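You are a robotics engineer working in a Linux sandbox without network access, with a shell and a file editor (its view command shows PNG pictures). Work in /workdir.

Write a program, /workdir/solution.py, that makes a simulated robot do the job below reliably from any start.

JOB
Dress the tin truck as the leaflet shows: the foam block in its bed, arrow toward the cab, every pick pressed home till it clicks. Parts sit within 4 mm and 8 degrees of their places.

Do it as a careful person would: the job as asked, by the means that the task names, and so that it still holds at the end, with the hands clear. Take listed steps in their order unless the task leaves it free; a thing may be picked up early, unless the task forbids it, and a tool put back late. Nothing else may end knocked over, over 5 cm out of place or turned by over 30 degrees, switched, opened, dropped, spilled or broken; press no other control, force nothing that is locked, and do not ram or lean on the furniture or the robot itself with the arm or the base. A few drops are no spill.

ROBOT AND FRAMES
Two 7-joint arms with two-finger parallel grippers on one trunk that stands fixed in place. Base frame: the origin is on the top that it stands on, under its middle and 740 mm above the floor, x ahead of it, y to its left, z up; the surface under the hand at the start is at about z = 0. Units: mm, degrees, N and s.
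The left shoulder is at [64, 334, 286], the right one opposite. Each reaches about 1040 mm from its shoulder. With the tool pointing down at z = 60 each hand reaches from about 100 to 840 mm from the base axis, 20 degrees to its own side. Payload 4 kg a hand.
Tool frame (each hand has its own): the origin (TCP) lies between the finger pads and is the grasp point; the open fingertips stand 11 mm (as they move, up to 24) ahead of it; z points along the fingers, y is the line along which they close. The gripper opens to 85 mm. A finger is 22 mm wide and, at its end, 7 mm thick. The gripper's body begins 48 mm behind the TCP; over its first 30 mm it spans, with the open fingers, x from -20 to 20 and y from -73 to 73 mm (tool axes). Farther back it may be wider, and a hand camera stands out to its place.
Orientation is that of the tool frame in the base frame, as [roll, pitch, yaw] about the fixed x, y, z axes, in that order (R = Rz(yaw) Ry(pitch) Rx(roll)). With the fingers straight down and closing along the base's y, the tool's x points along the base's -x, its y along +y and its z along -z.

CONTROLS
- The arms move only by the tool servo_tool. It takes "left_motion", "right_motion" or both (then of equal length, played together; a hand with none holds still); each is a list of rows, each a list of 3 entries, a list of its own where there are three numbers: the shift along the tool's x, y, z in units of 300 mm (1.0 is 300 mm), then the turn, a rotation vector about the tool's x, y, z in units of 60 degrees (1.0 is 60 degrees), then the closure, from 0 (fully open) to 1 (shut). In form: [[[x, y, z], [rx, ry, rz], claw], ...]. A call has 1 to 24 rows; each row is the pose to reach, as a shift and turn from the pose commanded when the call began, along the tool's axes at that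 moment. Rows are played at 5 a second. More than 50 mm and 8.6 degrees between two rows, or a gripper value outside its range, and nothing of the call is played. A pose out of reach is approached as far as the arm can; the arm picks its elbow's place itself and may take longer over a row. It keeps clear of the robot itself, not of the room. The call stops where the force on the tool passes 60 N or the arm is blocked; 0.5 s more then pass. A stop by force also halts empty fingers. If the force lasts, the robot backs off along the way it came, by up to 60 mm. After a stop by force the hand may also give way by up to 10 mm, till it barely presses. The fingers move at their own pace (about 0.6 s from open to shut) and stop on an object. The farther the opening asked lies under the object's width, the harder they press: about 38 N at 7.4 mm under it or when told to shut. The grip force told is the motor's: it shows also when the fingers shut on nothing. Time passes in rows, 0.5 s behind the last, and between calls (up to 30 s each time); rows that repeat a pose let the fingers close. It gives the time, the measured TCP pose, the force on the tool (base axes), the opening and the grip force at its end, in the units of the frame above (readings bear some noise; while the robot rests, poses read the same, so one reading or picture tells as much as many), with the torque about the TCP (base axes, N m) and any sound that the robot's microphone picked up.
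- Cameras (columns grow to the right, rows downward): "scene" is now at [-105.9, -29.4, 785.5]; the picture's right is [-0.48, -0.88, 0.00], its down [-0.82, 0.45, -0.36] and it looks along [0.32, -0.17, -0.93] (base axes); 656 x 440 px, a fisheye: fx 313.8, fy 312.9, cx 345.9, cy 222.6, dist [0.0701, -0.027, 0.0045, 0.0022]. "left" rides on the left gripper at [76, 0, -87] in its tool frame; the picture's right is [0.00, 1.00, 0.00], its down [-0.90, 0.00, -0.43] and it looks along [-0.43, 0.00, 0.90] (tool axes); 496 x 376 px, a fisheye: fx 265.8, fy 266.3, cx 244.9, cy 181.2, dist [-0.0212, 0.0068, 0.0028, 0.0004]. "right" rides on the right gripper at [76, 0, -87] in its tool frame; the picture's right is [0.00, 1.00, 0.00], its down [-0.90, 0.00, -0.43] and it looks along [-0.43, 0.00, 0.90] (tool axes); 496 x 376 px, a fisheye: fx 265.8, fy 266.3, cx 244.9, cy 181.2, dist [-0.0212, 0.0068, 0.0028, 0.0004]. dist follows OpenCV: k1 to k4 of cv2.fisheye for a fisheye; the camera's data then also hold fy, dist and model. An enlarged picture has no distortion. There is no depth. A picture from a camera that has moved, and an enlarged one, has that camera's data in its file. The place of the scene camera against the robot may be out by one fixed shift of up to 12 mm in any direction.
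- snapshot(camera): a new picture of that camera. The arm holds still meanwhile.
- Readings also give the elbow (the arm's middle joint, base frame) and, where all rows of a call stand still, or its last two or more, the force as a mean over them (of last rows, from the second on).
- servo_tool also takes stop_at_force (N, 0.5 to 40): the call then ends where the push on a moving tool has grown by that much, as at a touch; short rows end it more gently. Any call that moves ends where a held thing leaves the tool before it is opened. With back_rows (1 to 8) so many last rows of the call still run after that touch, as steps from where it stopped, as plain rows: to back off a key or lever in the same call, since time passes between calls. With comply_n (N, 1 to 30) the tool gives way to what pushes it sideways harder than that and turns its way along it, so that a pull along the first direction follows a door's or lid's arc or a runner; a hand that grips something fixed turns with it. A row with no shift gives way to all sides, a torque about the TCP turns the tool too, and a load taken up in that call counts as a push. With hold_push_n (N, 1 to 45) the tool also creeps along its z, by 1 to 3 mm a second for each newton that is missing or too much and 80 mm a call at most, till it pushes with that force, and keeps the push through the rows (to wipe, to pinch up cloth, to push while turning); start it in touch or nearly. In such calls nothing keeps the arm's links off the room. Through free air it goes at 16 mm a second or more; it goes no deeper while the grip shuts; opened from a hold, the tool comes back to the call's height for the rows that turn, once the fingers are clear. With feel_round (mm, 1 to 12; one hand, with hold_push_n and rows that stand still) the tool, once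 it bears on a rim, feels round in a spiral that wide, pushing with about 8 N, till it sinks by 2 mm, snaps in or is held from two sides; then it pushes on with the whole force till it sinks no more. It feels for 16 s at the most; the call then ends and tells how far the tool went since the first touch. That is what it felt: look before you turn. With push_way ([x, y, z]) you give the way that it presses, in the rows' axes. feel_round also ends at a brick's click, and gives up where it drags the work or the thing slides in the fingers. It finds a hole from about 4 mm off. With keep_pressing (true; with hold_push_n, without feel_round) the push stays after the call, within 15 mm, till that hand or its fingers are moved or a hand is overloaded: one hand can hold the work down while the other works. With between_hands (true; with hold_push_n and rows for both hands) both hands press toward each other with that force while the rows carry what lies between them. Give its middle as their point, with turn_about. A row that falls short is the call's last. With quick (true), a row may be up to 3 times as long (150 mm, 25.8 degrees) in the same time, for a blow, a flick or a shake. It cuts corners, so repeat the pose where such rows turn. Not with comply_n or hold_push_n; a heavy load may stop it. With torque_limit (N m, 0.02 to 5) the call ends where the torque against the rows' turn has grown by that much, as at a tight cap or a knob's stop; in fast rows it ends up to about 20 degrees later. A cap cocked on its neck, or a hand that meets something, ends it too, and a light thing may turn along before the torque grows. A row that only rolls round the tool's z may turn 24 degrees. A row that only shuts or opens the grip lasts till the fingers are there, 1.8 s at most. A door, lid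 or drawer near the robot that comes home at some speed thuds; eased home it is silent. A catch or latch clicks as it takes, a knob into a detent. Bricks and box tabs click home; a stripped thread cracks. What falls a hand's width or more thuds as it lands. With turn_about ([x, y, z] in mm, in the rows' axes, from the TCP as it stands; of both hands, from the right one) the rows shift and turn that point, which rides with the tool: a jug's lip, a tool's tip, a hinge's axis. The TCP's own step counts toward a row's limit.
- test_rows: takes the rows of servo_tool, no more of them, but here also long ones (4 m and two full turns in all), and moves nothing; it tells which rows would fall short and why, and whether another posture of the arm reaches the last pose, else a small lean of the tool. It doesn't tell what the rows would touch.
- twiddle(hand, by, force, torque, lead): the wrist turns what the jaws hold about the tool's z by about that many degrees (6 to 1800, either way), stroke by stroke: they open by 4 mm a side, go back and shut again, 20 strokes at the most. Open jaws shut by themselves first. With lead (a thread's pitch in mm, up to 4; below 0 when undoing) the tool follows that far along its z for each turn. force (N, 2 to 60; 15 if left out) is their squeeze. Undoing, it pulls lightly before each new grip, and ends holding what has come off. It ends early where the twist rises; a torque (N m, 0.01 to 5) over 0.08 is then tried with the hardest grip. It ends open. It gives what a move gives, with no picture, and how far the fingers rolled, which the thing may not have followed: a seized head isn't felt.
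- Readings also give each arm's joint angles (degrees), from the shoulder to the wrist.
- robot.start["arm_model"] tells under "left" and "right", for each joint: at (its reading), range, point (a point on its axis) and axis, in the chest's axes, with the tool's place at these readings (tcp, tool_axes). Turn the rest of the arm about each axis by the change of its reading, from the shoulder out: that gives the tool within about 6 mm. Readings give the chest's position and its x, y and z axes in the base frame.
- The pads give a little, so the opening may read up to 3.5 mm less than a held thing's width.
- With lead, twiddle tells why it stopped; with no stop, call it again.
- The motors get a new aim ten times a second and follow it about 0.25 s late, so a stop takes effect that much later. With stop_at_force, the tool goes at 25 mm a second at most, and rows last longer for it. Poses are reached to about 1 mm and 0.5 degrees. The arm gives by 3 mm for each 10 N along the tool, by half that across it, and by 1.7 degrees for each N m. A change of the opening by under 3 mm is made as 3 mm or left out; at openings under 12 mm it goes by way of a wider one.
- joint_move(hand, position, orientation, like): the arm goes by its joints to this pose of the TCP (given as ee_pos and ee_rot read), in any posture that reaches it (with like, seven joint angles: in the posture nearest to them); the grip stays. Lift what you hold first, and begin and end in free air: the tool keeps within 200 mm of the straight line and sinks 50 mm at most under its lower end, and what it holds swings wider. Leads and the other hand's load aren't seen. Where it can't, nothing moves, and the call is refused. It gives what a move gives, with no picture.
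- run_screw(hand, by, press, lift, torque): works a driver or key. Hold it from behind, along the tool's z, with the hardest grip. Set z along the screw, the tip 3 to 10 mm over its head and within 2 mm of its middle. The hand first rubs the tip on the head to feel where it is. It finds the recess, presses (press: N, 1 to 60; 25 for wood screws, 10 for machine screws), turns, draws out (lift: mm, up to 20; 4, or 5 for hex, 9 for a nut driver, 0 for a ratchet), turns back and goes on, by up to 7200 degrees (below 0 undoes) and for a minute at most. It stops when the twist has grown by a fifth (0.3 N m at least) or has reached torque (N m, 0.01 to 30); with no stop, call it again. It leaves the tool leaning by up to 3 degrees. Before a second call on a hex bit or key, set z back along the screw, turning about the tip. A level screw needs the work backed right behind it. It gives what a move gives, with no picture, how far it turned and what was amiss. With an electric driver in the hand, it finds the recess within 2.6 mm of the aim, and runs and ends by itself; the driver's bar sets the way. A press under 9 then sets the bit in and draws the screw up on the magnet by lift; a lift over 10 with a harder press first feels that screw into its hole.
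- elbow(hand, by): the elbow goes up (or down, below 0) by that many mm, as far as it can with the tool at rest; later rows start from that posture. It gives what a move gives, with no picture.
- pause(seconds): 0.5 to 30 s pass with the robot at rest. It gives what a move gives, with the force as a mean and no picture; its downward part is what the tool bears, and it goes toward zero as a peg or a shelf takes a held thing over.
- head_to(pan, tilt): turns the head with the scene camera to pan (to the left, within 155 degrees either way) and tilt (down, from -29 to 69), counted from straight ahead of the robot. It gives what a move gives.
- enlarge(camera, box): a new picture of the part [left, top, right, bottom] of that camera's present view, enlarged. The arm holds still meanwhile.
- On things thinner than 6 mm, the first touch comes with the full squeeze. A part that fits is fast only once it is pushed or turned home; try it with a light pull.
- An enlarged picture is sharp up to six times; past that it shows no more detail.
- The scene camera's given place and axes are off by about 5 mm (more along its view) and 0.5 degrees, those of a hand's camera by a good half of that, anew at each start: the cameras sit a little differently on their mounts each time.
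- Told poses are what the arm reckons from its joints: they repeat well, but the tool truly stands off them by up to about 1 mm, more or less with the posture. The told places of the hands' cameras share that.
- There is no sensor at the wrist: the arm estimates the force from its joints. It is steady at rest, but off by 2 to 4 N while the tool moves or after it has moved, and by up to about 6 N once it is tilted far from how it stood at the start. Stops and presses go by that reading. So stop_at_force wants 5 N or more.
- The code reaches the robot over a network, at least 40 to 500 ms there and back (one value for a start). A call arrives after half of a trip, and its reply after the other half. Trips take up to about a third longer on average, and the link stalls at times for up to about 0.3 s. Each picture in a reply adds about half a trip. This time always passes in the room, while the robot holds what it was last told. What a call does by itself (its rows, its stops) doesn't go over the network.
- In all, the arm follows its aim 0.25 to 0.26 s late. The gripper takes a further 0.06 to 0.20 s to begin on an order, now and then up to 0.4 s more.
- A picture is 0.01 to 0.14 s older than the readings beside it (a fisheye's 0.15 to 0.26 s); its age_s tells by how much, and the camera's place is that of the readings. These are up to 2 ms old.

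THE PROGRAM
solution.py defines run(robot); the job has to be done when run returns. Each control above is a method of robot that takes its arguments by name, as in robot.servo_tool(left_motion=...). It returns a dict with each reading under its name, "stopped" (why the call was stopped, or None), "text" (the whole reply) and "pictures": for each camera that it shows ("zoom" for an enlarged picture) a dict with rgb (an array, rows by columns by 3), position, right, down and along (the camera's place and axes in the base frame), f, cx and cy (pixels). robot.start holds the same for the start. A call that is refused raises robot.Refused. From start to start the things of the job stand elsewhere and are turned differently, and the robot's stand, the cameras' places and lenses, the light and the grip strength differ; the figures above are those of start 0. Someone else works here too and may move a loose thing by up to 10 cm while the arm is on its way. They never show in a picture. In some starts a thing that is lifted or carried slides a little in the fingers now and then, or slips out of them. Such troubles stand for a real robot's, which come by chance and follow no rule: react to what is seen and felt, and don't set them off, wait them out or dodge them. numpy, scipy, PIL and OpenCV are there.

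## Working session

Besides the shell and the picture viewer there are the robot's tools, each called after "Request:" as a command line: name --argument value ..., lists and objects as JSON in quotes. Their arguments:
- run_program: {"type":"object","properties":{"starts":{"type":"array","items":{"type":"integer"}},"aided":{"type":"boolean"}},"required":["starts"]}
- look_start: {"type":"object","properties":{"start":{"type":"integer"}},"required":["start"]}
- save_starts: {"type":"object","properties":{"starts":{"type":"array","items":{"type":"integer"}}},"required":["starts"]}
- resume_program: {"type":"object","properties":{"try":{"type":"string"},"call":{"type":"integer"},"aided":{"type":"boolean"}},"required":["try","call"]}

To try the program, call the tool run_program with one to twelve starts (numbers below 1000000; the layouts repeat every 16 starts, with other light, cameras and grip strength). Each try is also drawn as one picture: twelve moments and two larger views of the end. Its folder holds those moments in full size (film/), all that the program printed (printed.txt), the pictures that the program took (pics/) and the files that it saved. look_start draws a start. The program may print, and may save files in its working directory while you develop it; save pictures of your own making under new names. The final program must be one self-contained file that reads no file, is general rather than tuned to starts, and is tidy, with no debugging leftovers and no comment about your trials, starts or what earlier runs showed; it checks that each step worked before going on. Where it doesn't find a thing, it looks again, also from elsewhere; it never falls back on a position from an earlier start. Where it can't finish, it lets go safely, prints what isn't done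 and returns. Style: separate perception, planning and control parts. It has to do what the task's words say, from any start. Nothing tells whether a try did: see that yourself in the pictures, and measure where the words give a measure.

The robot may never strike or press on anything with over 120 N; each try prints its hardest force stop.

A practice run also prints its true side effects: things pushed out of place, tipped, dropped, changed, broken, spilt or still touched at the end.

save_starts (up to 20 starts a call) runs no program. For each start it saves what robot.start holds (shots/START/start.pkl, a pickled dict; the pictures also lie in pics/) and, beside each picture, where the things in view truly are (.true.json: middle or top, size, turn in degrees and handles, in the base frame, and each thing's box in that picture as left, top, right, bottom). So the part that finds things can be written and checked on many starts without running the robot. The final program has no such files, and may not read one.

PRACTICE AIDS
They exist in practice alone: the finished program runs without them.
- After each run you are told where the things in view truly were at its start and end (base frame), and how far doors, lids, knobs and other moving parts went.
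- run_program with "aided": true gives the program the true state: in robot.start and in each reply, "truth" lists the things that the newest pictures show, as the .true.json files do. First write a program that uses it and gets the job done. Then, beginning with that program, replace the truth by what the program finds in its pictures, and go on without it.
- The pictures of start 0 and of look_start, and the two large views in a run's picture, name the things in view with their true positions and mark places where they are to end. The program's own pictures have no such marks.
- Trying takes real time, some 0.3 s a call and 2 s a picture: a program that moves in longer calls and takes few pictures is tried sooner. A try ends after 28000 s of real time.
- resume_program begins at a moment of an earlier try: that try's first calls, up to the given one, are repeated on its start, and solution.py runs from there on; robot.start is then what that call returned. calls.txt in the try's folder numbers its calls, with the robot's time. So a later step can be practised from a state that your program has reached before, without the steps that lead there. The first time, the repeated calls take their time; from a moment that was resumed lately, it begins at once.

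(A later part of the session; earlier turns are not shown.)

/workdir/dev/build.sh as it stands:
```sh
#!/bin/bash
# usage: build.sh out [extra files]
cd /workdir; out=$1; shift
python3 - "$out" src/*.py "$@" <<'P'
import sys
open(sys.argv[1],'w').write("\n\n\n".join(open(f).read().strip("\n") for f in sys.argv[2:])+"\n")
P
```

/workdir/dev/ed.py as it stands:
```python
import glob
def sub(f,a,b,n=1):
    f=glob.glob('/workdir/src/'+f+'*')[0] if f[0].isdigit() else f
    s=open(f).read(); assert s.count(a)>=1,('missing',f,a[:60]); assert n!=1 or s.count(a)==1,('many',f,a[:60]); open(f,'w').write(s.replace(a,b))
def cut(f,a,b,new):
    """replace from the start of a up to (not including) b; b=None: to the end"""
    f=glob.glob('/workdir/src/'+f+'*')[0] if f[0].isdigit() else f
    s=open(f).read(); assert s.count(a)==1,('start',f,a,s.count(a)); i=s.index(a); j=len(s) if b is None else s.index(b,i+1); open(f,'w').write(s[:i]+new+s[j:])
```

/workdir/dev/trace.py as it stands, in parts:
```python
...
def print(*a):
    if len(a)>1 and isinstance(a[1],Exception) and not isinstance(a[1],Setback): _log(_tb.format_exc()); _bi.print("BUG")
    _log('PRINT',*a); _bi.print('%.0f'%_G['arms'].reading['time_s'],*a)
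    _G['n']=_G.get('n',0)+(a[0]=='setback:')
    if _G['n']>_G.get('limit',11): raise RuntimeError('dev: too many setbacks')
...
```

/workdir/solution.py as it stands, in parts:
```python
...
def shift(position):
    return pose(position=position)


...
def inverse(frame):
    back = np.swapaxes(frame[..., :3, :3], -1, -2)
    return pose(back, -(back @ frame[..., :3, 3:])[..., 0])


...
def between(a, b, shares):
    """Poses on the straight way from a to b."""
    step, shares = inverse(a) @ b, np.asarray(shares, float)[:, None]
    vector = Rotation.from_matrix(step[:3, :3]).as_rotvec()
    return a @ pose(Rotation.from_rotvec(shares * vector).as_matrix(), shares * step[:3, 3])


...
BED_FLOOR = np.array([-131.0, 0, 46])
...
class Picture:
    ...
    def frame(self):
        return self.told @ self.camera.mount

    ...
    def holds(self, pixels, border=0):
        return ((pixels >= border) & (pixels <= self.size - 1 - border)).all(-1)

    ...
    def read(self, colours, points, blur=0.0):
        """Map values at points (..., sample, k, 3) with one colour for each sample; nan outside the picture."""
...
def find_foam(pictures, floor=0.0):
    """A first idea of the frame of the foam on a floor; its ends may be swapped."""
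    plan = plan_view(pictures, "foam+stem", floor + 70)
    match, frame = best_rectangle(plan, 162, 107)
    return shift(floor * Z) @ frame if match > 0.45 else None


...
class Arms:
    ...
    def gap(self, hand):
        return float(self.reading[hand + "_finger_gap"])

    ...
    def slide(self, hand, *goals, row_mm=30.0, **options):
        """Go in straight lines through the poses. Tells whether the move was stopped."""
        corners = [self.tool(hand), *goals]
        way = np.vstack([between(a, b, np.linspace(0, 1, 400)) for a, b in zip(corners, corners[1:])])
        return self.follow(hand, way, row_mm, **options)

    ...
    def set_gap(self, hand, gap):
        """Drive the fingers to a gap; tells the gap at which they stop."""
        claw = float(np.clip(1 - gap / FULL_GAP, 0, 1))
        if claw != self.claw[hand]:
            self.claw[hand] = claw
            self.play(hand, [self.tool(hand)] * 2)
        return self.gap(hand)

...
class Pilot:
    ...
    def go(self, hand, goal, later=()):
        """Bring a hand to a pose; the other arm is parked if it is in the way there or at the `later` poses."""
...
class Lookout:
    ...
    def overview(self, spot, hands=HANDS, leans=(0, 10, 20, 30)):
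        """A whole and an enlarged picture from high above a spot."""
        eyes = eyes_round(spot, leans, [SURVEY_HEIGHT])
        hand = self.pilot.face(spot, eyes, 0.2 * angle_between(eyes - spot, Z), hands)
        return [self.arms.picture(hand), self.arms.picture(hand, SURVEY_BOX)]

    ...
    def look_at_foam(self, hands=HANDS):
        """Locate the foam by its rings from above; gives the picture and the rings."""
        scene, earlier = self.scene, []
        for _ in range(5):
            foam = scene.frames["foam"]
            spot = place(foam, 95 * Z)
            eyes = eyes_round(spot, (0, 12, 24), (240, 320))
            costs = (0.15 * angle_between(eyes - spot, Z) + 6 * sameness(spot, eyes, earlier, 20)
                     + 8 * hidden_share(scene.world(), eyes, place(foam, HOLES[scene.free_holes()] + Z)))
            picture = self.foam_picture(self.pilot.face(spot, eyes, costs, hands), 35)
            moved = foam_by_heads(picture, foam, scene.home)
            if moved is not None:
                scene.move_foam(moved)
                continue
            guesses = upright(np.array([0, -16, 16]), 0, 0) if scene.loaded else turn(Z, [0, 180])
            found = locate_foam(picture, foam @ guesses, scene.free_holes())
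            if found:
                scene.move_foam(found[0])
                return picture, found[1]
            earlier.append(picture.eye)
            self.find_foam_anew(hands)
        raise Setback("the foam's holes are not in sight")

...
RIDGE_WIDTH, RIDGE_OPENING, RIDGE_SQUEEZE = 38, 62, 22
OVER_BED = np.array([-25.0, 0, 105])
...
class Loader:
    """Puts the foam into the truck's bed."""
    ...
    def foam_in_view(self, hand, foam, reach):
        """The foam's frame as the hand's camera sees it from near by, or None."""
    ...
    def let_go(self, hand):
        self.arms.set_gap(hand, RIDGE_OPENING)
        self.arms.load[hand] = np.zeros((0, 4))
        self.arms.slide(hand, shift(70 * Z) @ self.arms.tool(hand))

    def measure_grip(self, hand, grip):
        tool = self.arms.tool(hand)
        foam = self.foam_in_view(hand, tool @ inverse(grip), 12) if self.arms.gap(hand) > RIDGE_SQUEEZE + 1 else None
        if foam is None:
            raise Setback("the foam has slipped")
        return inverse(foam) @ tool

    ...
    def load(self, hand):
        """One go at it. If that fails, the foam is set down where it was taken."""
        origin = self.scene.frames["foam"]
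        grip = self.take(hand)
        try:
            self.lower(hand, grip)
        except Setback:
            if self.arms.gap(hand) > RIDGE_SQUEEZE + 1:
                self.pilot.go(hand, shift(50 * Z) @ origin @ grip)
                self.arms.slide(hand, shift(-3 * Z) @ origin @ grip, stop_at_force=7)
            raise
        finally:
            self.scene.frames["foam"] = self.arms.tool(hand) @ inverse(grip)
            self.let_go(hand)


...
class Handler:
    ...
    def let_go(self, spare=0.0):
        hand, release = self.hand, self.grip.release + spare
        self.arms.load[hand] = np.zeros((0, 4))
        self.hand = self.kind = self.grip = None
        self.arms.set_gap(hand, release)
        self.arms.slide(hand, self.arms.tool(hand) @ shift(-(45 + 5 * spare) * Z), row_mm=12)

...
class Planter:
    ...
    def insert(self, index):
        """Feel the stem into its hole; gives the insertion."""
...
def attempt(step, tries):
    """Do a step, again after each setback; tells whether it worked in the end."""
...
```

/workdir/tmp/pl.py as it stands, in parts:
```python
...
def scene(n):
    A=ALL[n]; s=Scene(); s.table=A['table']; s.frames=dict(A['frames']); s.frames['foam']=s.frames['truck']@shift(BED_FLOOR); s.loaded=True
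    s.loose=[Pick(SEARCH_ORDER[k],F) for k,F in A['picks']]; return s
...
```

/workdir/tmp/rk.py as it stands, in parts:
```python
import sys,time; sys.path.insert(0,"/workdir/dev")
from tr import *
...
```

```bash
cd /workdir; cat src/60_control.py src/62_moves.py; cat dev/trace.py
```

```text
# =============================================================================
# Control: the arms, the grippers and the cameras
# =============================================================================

class Arms:
    """Moves the robot and keeps its latest readings."""

    ROW_MM, ROW_DEGREES, ROWS_PER_CALL = 46.0, 8.0, 20

    def __init__(self, robot):
        self.robot, self.reading, self.sounds = robot, dict(robot.start), []
        self.claw = {hand: 0.0 for hand in HANDS}
        self.load = {hand: np.zeros((0, 4)) for hand in HANDS}    # what each hand carries, as balls
        self.cameras = {hand: Camera(hand) for hand in HANDS}
        self.lenses = {hand: Picture(robot.start["pictures"][hand], self.cameras[hand], None) for hand in HANDS}
        self.mounts = {hand: inverse(self.tool(hand)) @ self.lenses[hand].told for hand in HANDS}

    def call(self, control, **arguments):
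        try:
            reply = getattr(self.robot, control)(**arguments)
        except self.robot.Refused as refusal:
            raise NoWay(f"{control} was refused: {refusal}") from refusal
        self.reading.update(reply)
        if reply.get("heard"):
            self.sounds.append(str(reply["heard"]))
        return reply

    def has_heard(self, sound):
        return any(sound in heard for heard in self.sounds)

    def tool(self, hand):
        rotation = Rotation.from_euler("xyz", self.reading[hand + "_ee_rot"], degrees=True)
        return pose(rotation.as_matrix(), self.reading[hand + "_ee_pos"])

    def joints(self, hand):
        return np.array(self.reading[hand + "_joint angles"], float)

    def postures(self):
        return {hand: self.joints(hand) for hand in HANDS}

    def gap(self, hand):
        return float(self.reading[hand + "_finger_gap"])

    def force(self, hand):
        return np.array(self.reading[hand + "_wrist_force"], float)

    def balls(self, hand):
        """The gripper and its load, in the tool frame."""
        return np.vstack([hand_balls(round(self.gap(hand))), self.load[hand]])

    def body(self, hand, loaded=True):
        """The arm and its gripper, in the base frame."""
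        gripper = self.balls(hand) if loaded else hand_balls(round(self.gap(hand)))
        return np.vstack([arm_balls(hand, self.joints(hand))[1], place_balls(self.tool(hand), gripper)])

    def eye(self, hand):
        return (self.tool(hand) @ self.mounts[hand])[:3, 3]

    def play(self, hand, tools, **options):
        """One row for each tool pose. Tells whether the call was stopped."""
        steps = inverse(self.tool(hand)) @ np.asarray(tools)
        turns = Rotation.from_matrix(steps[:, :3, :3]).as_rotvec(degrees=True)
        rows = [[(step[:3, 3] / 300).tolist(), (vector / 60).tolist(), self.claw[hand]]
                for step, vector in zip(steps, turns)]
        return bool(self.call("servo_tool", **{hand + "_motion": rows}, **options)["stopped"])

    def follow(self, hand, way, row_mm=ROW_MM, **options):
        """Follow closely spaced tool poses. Tells whether the move was stopped."""
        distance, angle = apart(way[:-1], way[1:])
        progress = np.append(0, np.cumsum(np.maximum(distance / row_mm, angle / self.ROW_DEGREES)))
        marks = np.linspace(0, progress[-1], int(progress[-1] * 1.08) + 2)[1:]
        rows = way[np.minimum(np.searchsorted(progress, marks), len(way) - 1)]
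        rows[-1] = way[-1]
        for part in np.array_split(rows, -(-len(rows) // self.ROWS_PER_CALL)):
            if self.play(hand, part, **options):
                return True
            distance, angle = apart(self.tool(hand), part[-1])
            if distance > 12 or angle > 4:
                return True
        return False

    def slide(self, hand, *goals, row_mm=30.0, **options):
        """Go in straight lines through the poses. Tells whether the move was stopped."""
        corners = [self.tool(hand), *goals]
        way = np.vstack([between(a, b, np.linspace(0, 1, 400)) for a, b in zip(corners, corners[1:])])
        return self.follow(hand, way, row_mm, **options)

    def swing(self, hand, joints, tool=None, splits=3):
        """Move the joints evenly to a posture; in shorter legs if the robot refuses the whole."""
        goal = forward(hand, joints)[0] if tool is None else tool
        angles = Rotation.from_matrix(goal[:3, :3]).as_euler("xyz", degrees=True)
        try:
            reply = self.call("joint_move", hand=hand, position=goal[:3, 3].tolist(), orientation=angles.tolist(),
                              like=joints.tolist())
        except NoWay:
            if not splits:
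                raise
            self.swing(hand, (self.joints(hand) + joints) / 2, None, splits - 1)
            return self.swing(hand, joints, tool, splits - 1)
        if reply["stopped"] or np.abs(self.joints(hand) - joints).max() > 25:
            raise NoWay(f"the {hand} arm did not get to its goal")

    def travel(self, world, hand, goal):
        """Go to a tool pose by a free way."""
        *corners, last = plan_route(world, hand, self.joints(hand), posture(hand, goal), self.balls(hand))
        for corner in corners:
            self.swing(hand, corner)
        self.swing(hand, last, goal)

    def set_gap(self, hand, gap):
        """Drive the fingers to a gap; tells the gap at which they stop."""
        claw = float(np.clip(1 - gap / FULL_GAP, 0, 1))
        if claw != self.claw[hand]:
            self.claw[hand] = claw
            self.play(hand, [self.tool(hand)] * 2)
        return self.gap(hand)

    def picture(self, hand, box=None):
        """A picture from a hand's camera, or an enlarged part of it."""
        if box is None:
            data = self.call("snapshot", camera=hand)["pictures"][hand]
        else:
            data = self.call("enlarge", camera=hand, box=[int(round(edge)) for edge in box])["pictures"]["zoom"]
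        return Picture(data, self.cameras[hand], np.vstack([self.body(side, loaded=False) for side in HANDS]))

    def close_up(self, hand, points, margin):
        """An enlarged picture of some points and a margin round them."""
        lens = self.lenses[hand]
        corners = np.reshape(points, (-1, 1, 3)) + margin * np.vstack([np.eye(3), -np.eye(3)])
        pixels = np.clip(lens.project(corners.reshape(-1, 3), self.tool(hand) @ self.mounts[hand]), 0, lens.size)
        half = np.clip(np.ptp(pixels, axis=0).max(), 60, lens.size.min()) / 2
        middle = np.clip((pixels.min(0) + pixels.max(0)) / 2, half, lens.size - half)
        return self.picture(hand, [*(middle - half), *(middle + half)])
class Pilot:
    """Moves the two arms through the scene, out of each other's way."""

    def __init__(self, arms, scene):
        self.arms, self.scene = arms, scene
        self.used = []    # poses that were tried for the present step; another try should differ

    def world(self, hand):
        """What a hand must keep clear of, the other arm included."""
        return self.scene.world().plus(other=self.arms.body(OTHER[hand]))

    def choose(self, hand, tools, costs, world=None, **options):
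        world = self.scene.world() if world is None else world
        costs = costs + staleness(hand, tools, self.used)
        return best_pose(world, hand, self.arms.joints(hand), tools, costs, self.arms.balls(hand), **options)

    def park(self, hand):
        joints = self.arms.joints(hand)
        if np.abs(joints - PARKING[hand])[:6].max() > 3:
            parked = np.append(PARKING[hand][:6], np.clip(joints[6], -160, 160))
            self.arms.travel(self.world(hand), hand, forward(hand, parked)[0])

    def park_both(self):
        with contextlib.suppress(NoWay):
            self.park("right")
        self.park("left")
        self.park("right")

    def sweep(self, hand, tools):
        """The arm, the gripper and its load at some tool poses, as balls."""
        links = arm_balls(hand, posture(hand, tools))[1]
        return np.concatenate([links, place_balls(tools, self.arms.balls(hand))], 1).reshape(-1, 4)

    def crowds(self, hand, tools):
        return ball_room(self.sweep(hand, tools), self.arms.body(OTHER[hand])) < 40

    def go(self, hand, goal, later=()):
        """Bring a hand to a pose; the other arm is parked if it is in the way there or at the `later` poses."""
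        self.used.append((hand, goal))
        if not self.crowds(hand, np.array([goal, *later])):
            with contextlib.suppress(NoWay):
                return self.arms.travel(self.world(hand), hand, goal)
        try:
            self.park(OTHER[hand])
        except NoWay:
            self.park(hand)
            self.park(OTHER[hand])
        self.arms.travel(self.world(hand), hand, goal)

    def face(self, spot, eyes, costs, hands=HANDS):
        """Bring the camera that can do it best to one of the eyes, looking at `spot`; tells its hand."""
        tools, costs = looking_poses(spot, eyes), np.reshape(costs, (len(eyes), -1))
        for _ in range(3):
            choices = {hand: self.choose(hand, tools, costs, spot=spot) for hand in hands}
            choices = [(cost + 7 * self.crowds(hand, goal[None]), hand, goal)
                       for hand, (goal, cost) in choices.items() if goal is not None]
            if not choices:
                break
            _, hand, goal = min(choices, key=lambda choice: choice[0])
            try:
                self.go(hand, goal)
            except NoWay:
                costs = np.where(apart(tools, goal)[1] < 45, np.inf, costs)
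                continue
            if ball_room(sight_balls(self.arms.eye(hand), spot), self.arms.body(OTHER[hand])) < 0:
                self.park(OTHER[hand])
            return hand
        raise NoWay("no place to look from")
# ---- development tracer (not part of the final program)
import pickle as _pk, time as _tm, os as _os, resource as _rs, traceback as _tb, builtins as _bi
_L=open('log.txt','w',buffering=1); _G=dict(depth=0,pics=[],calls=0,truth=[],arms=None,job=None)
np.set_printoptions(precision=1,suppress=True,linewidth=200)
def _log(*a):
    A=_G['arms']; _bi.print('%6.1f #%d p%d'%(A.reading['time_s'] if A else 0,_G['calls'],len(_G['pics'])-1),' '*_G['depth']+' '.join(map(str,a)),file=_L)
def print(*a):
    if len(a)>1 and isinstance(a[1],Exception) and not isinstance(a[1],Setback): _log(_tb.format_exc()); _bi.print("BUG")
    _log('PRINT',*a); _bi.print('%.0f'%_G['arms'].reading['time_s'],*a)
    _G['n']=_G.get('n',0)+(a[0]=='setback:')
    if _G['n']>_G.get('limit',11): raise RuntimeError('dev: too many setbacks')
def _err(p):
    tt=[t for t in _G['truth'] if p.kind.name in t['name'] and 'size' in t]
    if not tt: return ''
    L={CREAM:77,PINK:82}.get(p.kind,p.kind.top+p.kind.foot); mid=place(p.frame,(L/2-p.kind.foot)*Z)
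    t=min(tt,key=lambda t:np.linalg.norm(t['centre']-mid))
    return ' err%s dt%.0f(t%d)'%(mid-t['centre'],angle_between(p.frame[:3,2],Z)-t['tilt'],t['tilt'])+(' dyaw%.0f'%((yaw_of(p.frame)-t['yaw']+90)%180-90) if p.kind.flat else '')
def _fmt(v):
    if isinstance(v,Pick): return '<%s %s ax%s s%.2f sp%.1f%s>'%(v.kind.name,v.middle.round(),(v.frame[:3,2]*100).round().astype(int),v.score,v.spread,_err(v))
    if isinstance(v,Grip): return '<%s z%.0f lean%.0f bite%.1f op%d>'%(v.part,place(v.tool,(fingertip(v.width)-v.bite)*Z)[2],angle_between(-v.tool[:3,2],Z)*(1 if v.tool[2,0]<0 else -1),v.bite,v.opening)
    if isinstance(v,Taking): return '<%s %s c%.1f dep%s>'%(v.hand,_fmt(v.grip),v.cost,None if v.departure is None else v.departure[0].round())
    if isinstance(v,Insertion): return '<ins yaw%.0f short%d c%.1f>'%(yaw_of(v.frame),v.short,v.cost)
    if isinstance(v,Kind): return v.name
    if isinstance(v,np.ndarray) and v.shape==(4,4): return '[%s z%s x%s]'%(v[:3,3],(v[:3,2]*100).round().astype(int),(v[:3,0]*100).round().astype(int))
    if isinstance(v,(list,tuple)): return '('+','.join(filter(None,map(_fmt,v[:13])))+')'
    if isinstance(v,(str,int,bool,np.bool_)) or v is None: return str(v)
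    if isinstance(v,float): return '%.2f'%v
    if isinstance(v,np.ndarray) and v.size<5: return str(v)
    return ''
def _wrap(owner,name,enter=True):
    f=getattr(owner,name) if owner else globals()[name]
    def g(*a,**k):
        if enter: _log(name,*filter(None,map(_fmt,a)))
        _G['depth']+=1; t=_tm.process_time()
        try: r=f(*a,**k)
        except Exception as e: _G['depth']-=1; _log('!!',name,e); raise
        _G['depth']-=1
        if r is not None: _log('=',name,_fmt(r),'cpu%.0f'%(_tm.process_time()-t) if _tm.process_time()-t>3 else '')
        return r
    setattr(owner,name,g) if owner else globals().__setitem__(name,g)
_call=Arms.call; _MV=[]
def _c(self,control,**k):
    _G['arms']=self; h='left' if 'left_motion' in k or k.get('hand')=='left' else 'right'; j0,t0,T0=self.joints(h),self.reading['time_s'],self.tool(h)
    try: r=_call(self,control,**k)
    except Setback as e: _log('  refused',h[0],j0.round(),np.round(k.get('like',0)),self.joints(OTHER[h]).round(),str(e)[22:200]); raise
    _G['calls']+=1
    if control=='servo_tool' and not r['stopped']:
        rows=k[h+'_motion']; d,a=apart(self.tool(h),T0@nudge(np.append(np.multiply(rows[-1][0],300),np.multiply(rows[-1][1],60))))
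        if d>14 or a>3: _log('  short',h[0],'%.0f %.0f'%(d,a),self.joints(h).round(),self.joints(OTHER[h]).round(),' '.join(l for l in r['text'].split('\n') if not l.startswith(('left_','right_','time','chest','head')))[:300])
    if control in('servo_tool','elbow','joint_move'): _MV.append((control,h,j0,T0,k.get(h+'_motion'),self.joints(h),r['time_s']-t0,r['stopped'],_G['calls'],self.joints(OTHER[h])))
    for t in r.get('truth',[]):
        if 'size' in t: _G['truth']=[u for u in _G['truth'] if not(u['name']==t['name'] and (u['call']<_G['calls'] and (np.linalg.norm(np.subtract(u['centre'],t['centre']))<60 or _G['calls']-u['call']>0)))]+[dict(t,call=_G['calls'])]
    h='left' if 'left_motion' in k or k.get('hand')=='left' else 'right'
    if control=='joint_move' and (r['stopped'] or r.get('heard') or np.abs(self.joints(h)-k['like']).max()>6): _log(control,h,self.joints(h).round(),np.round(k['like']),r['stopped'],r.get('heard'))
    if control=='servo_tool' and (r['stopped'] or r.get('heard') or 'stop_at_force' in k or len(k[h+'_motion'])==2 and not np.any(np.abs(k[h+'_motion'][0][0])>1e-6)):
        _log('  .',h[0],np.array(r[h+'_ee_pos']),'F',np.array(r[h+'_wrist_force']),'gap',r[h+'_finger_gap'],r[h+'_grasp_force'],(r['stopped'] or '').replace('the force on the tool changed by as much as was asked','FORCE').split(';')[0][:110]+(str(self.joints(h).round()) if 'blocked' in str(r['stopped']) else ''),r.get('heard') or '')
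    return r
Arms.call=_c
_pic=Arms.picture
def _p(self,hand,box=None):
    p=_pic(self,hand,box); p.index=len(_G['pics'])
    _G['pics'].append(dict(hand=hand,told=p.told,focal=p.focal,middle=p.middle,lens=p.lens,balls=p.robot_balls.astype('f4'),mount=p.camera.mount,grey=p.camera.grey,call=_G['calls'],truth=list(_G['truth']),tools={h:self.tool(h) for h in HANDS}))
    return p
Arms.picture=_p
def _pack(p): return (SEARCH_ORDER.index(p.kind),p.frame,p.score,p.spread)
def _state(job):
    s=job.scene; P=job.planter.handler
    return dict(table=s.table,frames=dict(s.frames),loose=[_pack(p) for p in s.loose],home=list(s.home),loaded=s.loaded,call=_G['calls'],pic=len(_G['pics']),claw=dict(job.arms.claw),rolled=job.shifter.rolled,shoved=job.shifter.shoved,
        cams={h:(c.mount,c.grey) for h,c in job.arms.cameras.items()},carrier=job.carrier,joints={h:job.arms.joints(h) for h in HANDS},held=None if P.hand is None else (P.hand,SEARCH_ORDER.index(P.kind),vars(P.grip)))
_ST=[]
def _save(): _pk.dump(dict(pics=_G['pics'],states=_ST,moves=_MV),open('t.pkl','wb'))
def _mark(owner,name):
    f=getattr(owner,name)
    def g(*a,**k):
        _ST.append(dict(_state(_G['job']),at=name)); _save(); return f(*a,**k)
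    setattr(owner,name,g)
def _truthline(*names):
    _log('truth',[(t['name'][:9],t['centre'],t['yaw'],t['tilt']) for t in _G['truth'] if any(n in t['name'] for n in names)])
_ff=Lookout.follow_foam
def _f(self,hand):
    a=self.scene.frames['foam']; r=_ff(self,hand); b=self.scene.frames['foam']; _log('follow_foam',r,b[:3,3]-a[:3,3],'%.1f'%(yaw_of(b)-yaw_of(a)),b[:3,3]); _truthline('foam','tin truck'); return r
Lookout.follow_foam=_f
for _o,_ns in ((Job,'look_round load_foam plant'),(Lookout,'survey calibrate look_at_bed look_at_foam look_at_rack search examine look_aslant'),(Loader,'take lower measure_grip'),(Shifter,'roll shove drag'),(Handler,'take aim_again measure hand_over put_down'),(Planter,'make_room lay_aside show insert push_home press_round'),(Pilot,'park')):
    for _n in _ns.split(): _wrap(_o,_n)
for _o,_n in ((Planter,'best_taking'),(Scene,'find'),(None,'calibrate'),(None,'fit_truck'),(Loader,'foam_in_view')): _wrap(_o,_n,False)
for _o,_n in ((Job,'plant'),(Job,'load_foam'),(Handler,'measure'),(Handler,'aim_again'),(Lookout,'examine'),(Planter,'insert'),(Planter,'fetch'),(Planter,'regrip'),(Job,'clear_away')): _mark(_o,_n)
_fp=fit_pick
def fit_pick(kind,guess,pictures,screens,drift,handle=None,*a,**k):
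    r=_fp(kind,guess,pictures,screens,drift,handle,*a,**k)
    if handle is not None: st=inverse(handle)@r.frame@inverse(_G['job'].planter.handler.held().frame)@handle; _log('inhand',_fmt(r),st[:3,3],Rotation.from_matrix(st[:3,:3]).as_rotvec(degrees=True))
    return r
def _restore(job,S):
    s=job.scene; s.table,s.frames,s.loaded=S['table'],S['frames'],S['loaded']; s.loose=[Pick(SEARCH_ORDER[k],*r) for k,*r in S['loose']]; s.home={i:LEAFLET[i][0] for i in S['home']}
    job.carrier=S['carrier']; job.arms.claw=dict(S['claw'])
    for h,(m,g) in S['cams'].items(): job.arms.cameras[h].mount,job.arms.cameras[h].grey=m,g
    job.shifter.rolled=S.get('rolled',0.); job.shifter.shoved=S.get('shoved',False)
    if S['held']: h,g=S['held'][0],Grip(**S['held'][2]); job.planter.handler.hold(h,Pick(SEARCH_ORDER[S['held'][1]],job.arms.tool(h)@inverse(g.tool)),g)
def _script(job): job.do()
def run(robot):
    if not all(h in robot.start['pictures'] for h in HANDS): robot.start=dict(robot.start,pictures={h:robot.snapshot(camera=h)['pictures'][h] for h in HANDS})
    job=_G['job']=Job(robot); _G['arms']=job.arms
    try: _script(job)
    except Exception: _log(_tb.format_exc()); _bi.print(_tb.format_exc()[-(40 if 'dev: too' in _tb.format_exc() else 500):])
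    _ST.append(dict(_state(job),at='end')); _save()
    _bi.print('home',len(job.scene.home),'t %.0f cpu %.0f mem %d pics %d'%(job.arms.reading['time_s'],_tm.process_time(),_rs.getrusage(0).ru_maxrss/1e3,len(_G['pics'])))
```

```bash
cd /workdir; cat src/46_scene.py; ls dev; sed -n 1,200p src/30_things.py
```

```text
# =============================================================================
# Perception: what is known about the table
# =============================================================================

BOXES = {"truck": TRUCK_BOXES, "easel": EASEL_BOXES, "foam": FOAM_BOXES,
         **{name: boxes for name, (boxes, _) in RACKS.items()}}
UNSURVEYED = np.array([(-300, 800, -1100, 400, 0, 270.0)])


@dataclass(eq=False)
class Scene:
    """The frames of the large things, the loose picks, and the picks that are home."""
    table: np.ndarray = None
    frames: dict = field(default_factory=dict)
    loose: list = field(default_factory=list)
    home: dict = field(default_factory=dict)    # hole: kind
    loaded: bool = False                        # whether the foam is in the bed

    def read_survey(self, pictures):
        """Find the large things; gives the names of those that are still missing."""
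        self.table = find_table(pictures)
        found = {"truck": find_truck(pictures, self.table), "foam": find_foam(pictures), "easel": find_easel(pictures),
                 **{name: find_rack(pictures, boxes[0]) for name, (boxes, _) in RACKS.items()}}
        self.frames.update({name: frame for name, frame in found.items() if frame is not None})
        return [name for name in BOXES if name not in self.frames]

    def bed(self):
        """Where the foam belongs."""
        return self.frames["truck"] @ shift(BED_FLOOR)

    def move_foam(self, foam):
        """Note a new place of the foam. The truck under it rolls along, but leaves its track only if it must."""
        if self.loaded:
            along, across, _ = place(inverse(self.bed()), foam[:3, 3])
            self.frames["truck"] = self.frames["truck"] @ shift(along * X)
            if abs(across) > BED_PLAY + 2 or apart(self.bed(), foam)[1] > 5:
                self.frames["truck"] = upright(*place(foam, -BED_FLOOR)[:2], yaw_of(foam))
        self.frames["foam"] = foam

    def pushed(self, name, step):
        """The scene as it would be with a rack or the loaded truck pushed by a step."""
        names = (name, "foam") if name == "truck" else (name,)
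        return replace(self, frames={**self.frames, **{name: shift(step) @ self.frames[name] for name in names}})

    def rolled(self, distance):
        return self.pushed("truck", distance * self.frames["truck"][:3, 0])

    def lacking(self, pick):
        """The scene as it would be without a loose pick."""
        return replace(self, loose=[other for other in self.loose if other is not pick])

    def hole(self, index):
        return self.frames["foam"] @ shift(HOLES[index])

    def free_holes(self):
        return [index for index in range(len(HOLES)) if index not in self.home]

    def missing(self):
        """The kinds of the picks that are neither home nor known to lie about."""
        kinds = [LEAFLET[index][0] for index in self.free_holes()]
        for pick in self.loose:
            if pick.kind in kinds:
                kinds.remove(pick.kind)
        return kinds

    def fixtures(self):
        """Everything but the arms and the loose picks."""
        boxes = {name: (frame, BOXES[name]) for name, frame in self.frames.items()}
        balls = {"mast": HEAD_MAST, **{hand + " column": column_balls(hand) for hand in HANDS},
                 **{f"home {index}": place_balls(self.hole(index), kind.balls) for index, kind in self.home.items()}}
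        return World(boxes if self.table is not None else {"unsurveyed": (np.eye(4), UNSURVEYED)}, balls)

    def world(self):
        return self.fixtures().plus(**{f"loose {k}": pick.balls for k, pick in enumerate(self.loose)})

    def seats(self):
        """The frames of all holes in which a loose pick may stand."""
        racks = [self.frames[name] @ shift(hole) for name, (_, holes) in RACKS.items() if name in self.frames
                 for hole in holes]
        return racks + [self.hole(index) @ shift(5 * Z) for index in self.free_holes() if self.loaded]

    def screens(self):
        """The fixtures, with a margin round the thin picks that are home: what shows there is no loose pick."""
        return self.fixtures().plus(**{f"home {index}": place_balls(self.hole(index), kind.balls + (0, 0, 0, 10))
                                       for index, kind in self.home.items() if kind.flat})

    def plausible(self, point):
        """Whether a part of a loose pick can be there."""
        return (over_table(self.table, *point[:2], -45)
                and self.screens().without(*RACKS).room(np.array([[*point, 0]]), table=False) > -3)

    def find(self, kinds, pictures, drift):
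        return find_picks(kinds, pictures, self.screens(), self.seats(), self.plausible, drift, self.loose)
base.py
build.sh
d1.py
data.py
e1.py
e2.py
e3.py
e4.py
e5.py
e6.py
e7.py
ed.py
fake.py
known.py
lg.sh
mkx.py
mos.py
show.py
sv.py
tr.py
trace.py
x1.py
x2.py
x3.py
x4.py
x5.py
x6.py
x7.py
x8.py
# =============================================================================
# Models of the things. Boxes are rows (x0, x1, y0, y1, z0, z1) in the thing's own frame.
# =============================================================================

class Outline:
    """Samples of a thing's silhouette.

    Each sample is the outermost point of a padded ellipsoid, in a direction across the line of sight that
    is set by an edge `along` and a `bearing` from it; `outward`, if given, tells which side is outside,
    and `face` moves the sample onto the nearer face of a board.
    """

    def __init__(self, *groups):
        samples = [sample for group in groups for sample in group]
        for key in samples[0]:
            setattr(self, key, np.array([sample[key] for sample in samples]))

    def contour(self, frames, eye):
        """The samples' places and outward directions, in the base frame, as seen from `eye`."""
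        sight = unit(self.centre - place(inverse(frames), eye)[..., None, :])
        side = unit(np.cross(self.along, sight))
        side *= np.where((side * self.outward).sum(-1, keepdims=True) < 0, -1, 1)
        bearing = np.radians(self.bearing)[:, None]
        normal = side * np.cos(bearing) + np.cross(sight, side) * np.sin(bearing)
        points = (self.centre + self.radii * unit(self.radii * normal) + self.pad[:, None] * normal
                  - self.face * np.sign(sight))
        return place(frames, points), normal @ np.swapaxes(frames[..., :3, :3], -1, -2)


def sample(part, colour, centre, slack, radii=0 * Z, pad=0.0, along=Z, bearing=0.0, outward=0 * Z, face=0 * Z):
    return dict(part=part, colour=colour, centre=centre, slack=slack, radii=radii, pad=pad, along=along,
                bearing=bearing, outward=outward, face=face)


def stem_samples(colour, heights, radius=2.5):
    return [sample("stem", colour, z * Z, 0.25, pad=radius, bearing=bearing) for z in heights for bearing in (0, 180)]


def foot_samples(colour, length, radius=2.5, collar=(7, 7, 0.7), height=0):
    """The pointed stem and the collar's underside."""
    return (stem_samples(colour, np.linspace(7.5 - length, -3, 7), radius)
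            + [sample("stem", colour, (1.7 - length) * Z, 0.4, pad=1.0, bearing=bearing) for bearing in (0, 180, 270)]
            + [sample("stem", colour, height * Z, 0.4, collar, bearing=bearing) for bearing in (5, 175, 215, 325)])


def head_samples(colour, height, radii, pad, slack):
    return [sample("head", colour, height * Z, slack, radii, pad, bearing=bearing) for bearing in range(0, 360, 15)]


def polygon_samples(colour, corners, normal, spacing, slack, **shape):
    """The edges of a flat polygon whose corners run anticlockwise about `normal`."""
    corners, samples = np.array(corners, float), []
    for a, b in zip(corners, np.roll(corners, -1, 0)):
        count, along = max(1, round(np.linalg.norm(b - a) / spacing)), unit(b - a)
        samples += [sample("head", colour, a + (b - a) * (k + 0.5) / count, slack, along=along,
                           outward=np.cross(along, normal), **shape) for k in range(count)]
    return samples


def block_outline(colour, box):
    x0, x1, y0, y1, z0, z1 = box
    corners = [(x, y, (z0 + z1) / 2) for x, y in ((x0, y0), (x1, y0), (x1, y1), (x0, y1))]
    return Outline(polygon_samples(colour, corners, Z, 14, 1.0, radii=(z1 - z0) / 2 * Z))


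@dataclass(eq=False)
class Kind:
    """A kind of pick. Its frame lies under the collar, z toward the head, x along a blade or board."""
    name: str
    colour: str
    foot: float           # length of the stem under the collar
    head: float           # height of the head's middle
    top: float
    girth: float          # the head's thickness between the fingers
    flat: bool
    outline: Outline
    balls: np.ndarray
    bare: list            # heights at which the bare stem can be pinched
    stem_share: float = 0.5    # how much the stem counts in recognising it

    @property
    def tip(self):
        return -self.foot * Z


def foot_balls(length):
    return np.vstack([chain((2 - length) * Z, -3 * Z, 2.5, 6), [(0, 0, 4, 6.5)]])


def blossom(colour):
    outline = Outline(foot_samples("stem", 28), head_samples(colour, 27, (3, 3, 0), 16.8, 2.5))
    balls = np.vstack([foot_balls(28), [(0, 0, 19.5, 22.5)]])
    return Kind(colour + " blossom", colour, 28, 19.5, 42, 45, False, outline, balls, [-20, -15])


def pumpkin(colour, radius, bottom, top):
    middle, half = (bottom + top) / 2, (top - bottom) / 2
    core = radius - half + 0.8
    outline = Outline(foot_samples("stem", 24), head_samples(colour, middle, (core, core, 0), half, 1.0))
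    ring = (turn(Z, np.arange(0, 360, 45.0))[:, :3, 0] * (radius - half) + middle * Z)
    balls = np.vstack([foot_balls(24), np.column_stack([ring, np.full(8, half)]), chain(top * Z, (top + 8) * Z, 3, 3)])
    return Kind(colour + " pumpkin", colour, 24, middle, top, 2 * radius, False, outline, balls, [-18, -13])


def leaf(colour, base):
    edge = [(3, 0), (12, 19), (15.5, 31), (14, 44), (9, 54), (3, 64)]
    corners = [(x, 0, base + z) for x, z in edge] + [(-x, 0, base + z) for x, z in edge[::-1]]
    paint = "stem" if colour == "green" else colour
    cone = [sample("stem", "stem", z * Z, 0.6, radii=(7 - z / 2, 7 - z / 2, 0.3), bearing=bearing)
            for z in (2, 4) for bearing in (27, 153)]
    outline = Outline(foot_samples("stem", 28), cone, stem_samples("stem", np.arange(13, base - 3, 6), 2.25),
                      polygon_samples(paint, corners, -Y, 6, 3.0))
    blade = [(x * side, 0, base + z, 4) for x, z in ((11, 10), (17, 22), (17, 34), (12, 47), (5, 58), (6, 28))
             for side in (-1, 1)]
    balls = np.vstack([foot_balls(28), chain(13 * Z, (base + 63) * Z, 2.5, (base + 50) // 7), blade])
    return Kind(colour + " leaf", paint, 28, base + 30, base + 65, 8, True, outline, balls,
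                [-20, -14, *range(base - 19, 21, -6)])


SIGN_BOARD = np.array([(-32, 32, -2.5, 2.5, 69, 93.0)])


def sign():
    corners = [(-32, 0, 69), (32, 0, 69), (32, 0, 93), (-32, 0, 93)]
    outline = Outline(foot_samples("dowel", 24, 2.25, (4.5, 4.5, 4.5), 3),
                      stem_samples("dowel", np.arange(12, 62, 7), 2.25),
                      polygon_samples("black", corners, -Y, 7, 0.6, face=2.5 * Y))
    board = grid(np.linspace(-29.5, 29.5, 9), [0], np.linspace(71.5, 90.5, 4), [3.2])
    balls = np.vstack([foot_balls(24), chain(12 * Z, 66 * Z, 2.5, 8), board])
    return Kind("sign", "black", 24, 81, 94, 5, True, outline, balls, [-14, 24, 36, 48], 0.3)


ORANGE, PURPLE, YELLOW = blossom("orange"), blossom("purple"), blossom("yellow")
CREAM, PINK = pumpkin("cream", 25, 5, 43), pumpkin("pink", 28, 5, 47.5)
RED, GREEN, SIGN = leaf("red", 51), leaf("green", 93), sign()

# The leaflet's steps: which pick goes into which hole of the foam (x toward the cab, z from its foot).
LEAFLET = [(ORANGE, (31, -45, 85)), (ORANGE, (-21, 45, 85)), (PURPLE, (-21, -45, 85)), (PURPLE, (31, 45, 85)),
           (YELLOW, (-67, 0, 85)), (CREAM, (-13, 0, 112)), (PINK, (51, 0, 112)),
           (RED, (-65, -43, 85)), (RED, (-65, 43, 85)), (GREEN, (70, -45, 85)), (GREEN, (70, 45, 85)),
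           (SIGN, (18, 12, 112))]
SEARCH_ORDER = [PURPLE, PINK, YELLOW, ORANGE, CREAM, RED, GREEN, SIGN]    # the plainest colours first
HOLES = np.array([hole for _, hole in LEAFLET], float)
RING_RADIUS = 6.8

FOAM_BOXES = np.array([(-81, 81, -53.5, 53.5, 0, 85), (-39, 81, -19, 19, 85, 112.0)])
LONG_RACK = np.array([(-210, 210, -30, 30, 0, 34.0)])
SQUARE_RACK = np.array([(-100, 100, -62.5, 62.5, 0, 34.0)])
RACKS = {"long rack": (LONG_RACK, grid(np.linspace(-187.5, 187.5, 6), [0], [34])),
         "square rack": (SQUARE_RACK, grid([-75, 0, 75], [-37.5, 37.5], [34]))}    # boxes and holes
TRUCK_BOXES = np.array([
    (-217.5, -48, -62, 62, 40, 126), (-48, 66, -65, 65, 40, 214), (66, 206, -62, 62, 40, 150),
    (196, 217.5, -85, 85, 34, 60), (-85, 72, -92, 92, 34, 46), (55, 70, -92, 92, 150, 180),
    (-206, -80, -93.5, 93.5, 36, 100), (70, 200, -93.5, 93.5, 36, 105),
    *((x - 26, x + 26, y - 13, y + 13, 0, 40) for x in (-142, 133) for y in (-78, 78))], float)
BED_FLOOR = np.array([-131.0, 0, 46])
BED_PLAY = 5.0    # how far the foam can slide to either side
BED_RIM = dict(rear=-216.0, front=-55.0, side=60.5, height=124.0)
EASEL_BOXES = np.array([(-200, -12 * step, -212, 212, 0, 27 * (step + 1)) for step in range(10)], float)
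```

```bash
cd /workdir; cat > tmp/e.py <<'EOF'
import sys; sys.path.insert(0,'/workdir/dev')
from ed import *
sub('72','''    def measure_grip(self, hand, grip):
        tool = self.arms.tool(hand)
        foam = self.foam_in_view(hand, tool @ inverse(grip), 12) if self.arms.gap(hand) > RIDGE_SQUEEZE + 1 else None
''','''    def holds(self, hand):
        return self.arms.gap(hand) > RIDGE_SQUEEZE + 1

    def measure_grip(self, hand, grip):
        tool = self.arms.tool(hand)
        foam = self.foam_in_view(hand, tool @ inverse(grip), 12) if self.holds(hand) else None
''')
sub('72','''            if self.arms.gap(hand) > RIDGE_SQUEEZE + 1:
                self.pilot.go''','''            if self.holds(hand):
                self.pilot.go''')
sub('72','''            self.scene.frames["foam"] = self.arms.tool(hand) @ inverse(grip)
            self.let_go(hand)''','''            self.scene.frames["foam"] = self.arms.tool(hand) @ inverse(grip) if self.holds(hand) else origin
            self.let_go(hand)''')
sub('70','''        foam = scene.frames["foam"]
        rough = find_foam(self.overview(foam[:3, 3] * (1, 1, 0), hands), foam[2, 3])
        if rough is not None:
''','''        last, bed = (frame[:3, 3] * (1, 1, 0) for frame in (scene.frames["foam"], scene.bed()))
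        pictures = self.overview(last, hands) + self.overview(bed, hands)
        rough = find_foam(pictures)
        if rough is not None and np.linalg.norm(rough[:3, 3] - bed) < 80:
            rough = find_foam(pictures, BED_FLOOR[2])
        if rough is not None:
''')
EOF
python tmp/e.py
cat > dev/x9.py <<'EOF'
# drop the foam on purpose to try the recovery
_lower=Loader.lower; _D=dict(done=False)
def _l(self,hand,grip):
    if not _D['done']:
        _D['done']=True; A=self.arms
        mode=int(abs(_G['truth'][0]['centre'][0])*10)%1
        bed=self.scene.bed(); mode=_MODE(self)
        if mode=='bed': self.pilot.go(hand,bed@shift(OVER_BED)@grip)
        if mode=='rim': self.pilot.go(hand,bed@shift(OVER_BED)@grip); A.slide(hand,bed@shift(88*Z-3*X)@grip)
        if mode=='half':
            a=A.tool(hand); b=bed@shift(OVER_BED)@grip; self.pilot.go(hand,between(a,b,np.array([0.25]))[0])
        _bi.print('drop',mode)
        A.set_gap(hand,RIDGE_OPENING); A.robot.pause(seconds=1); A.set_gap(hand,RIDGE_SQUEEZE)
    return _lower(self,hand,grip)
Loader.lower=_l
def _MODE(self): return ['lift','bed','rim','half'][int(abs(self.scene.frames['truck'][1,3]))%4]
def _script(job):
    attempt(job.look_round,2) and attempt(job.load_foam,4)
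    _bi.print('loaded',job.scene.loaded)
EOF
dev/build.sh solution.py dev/trace.py dev/x9.py; python -c "import ast;ast.parse(open('solution.py').read())"
```

```text
(no output)
```

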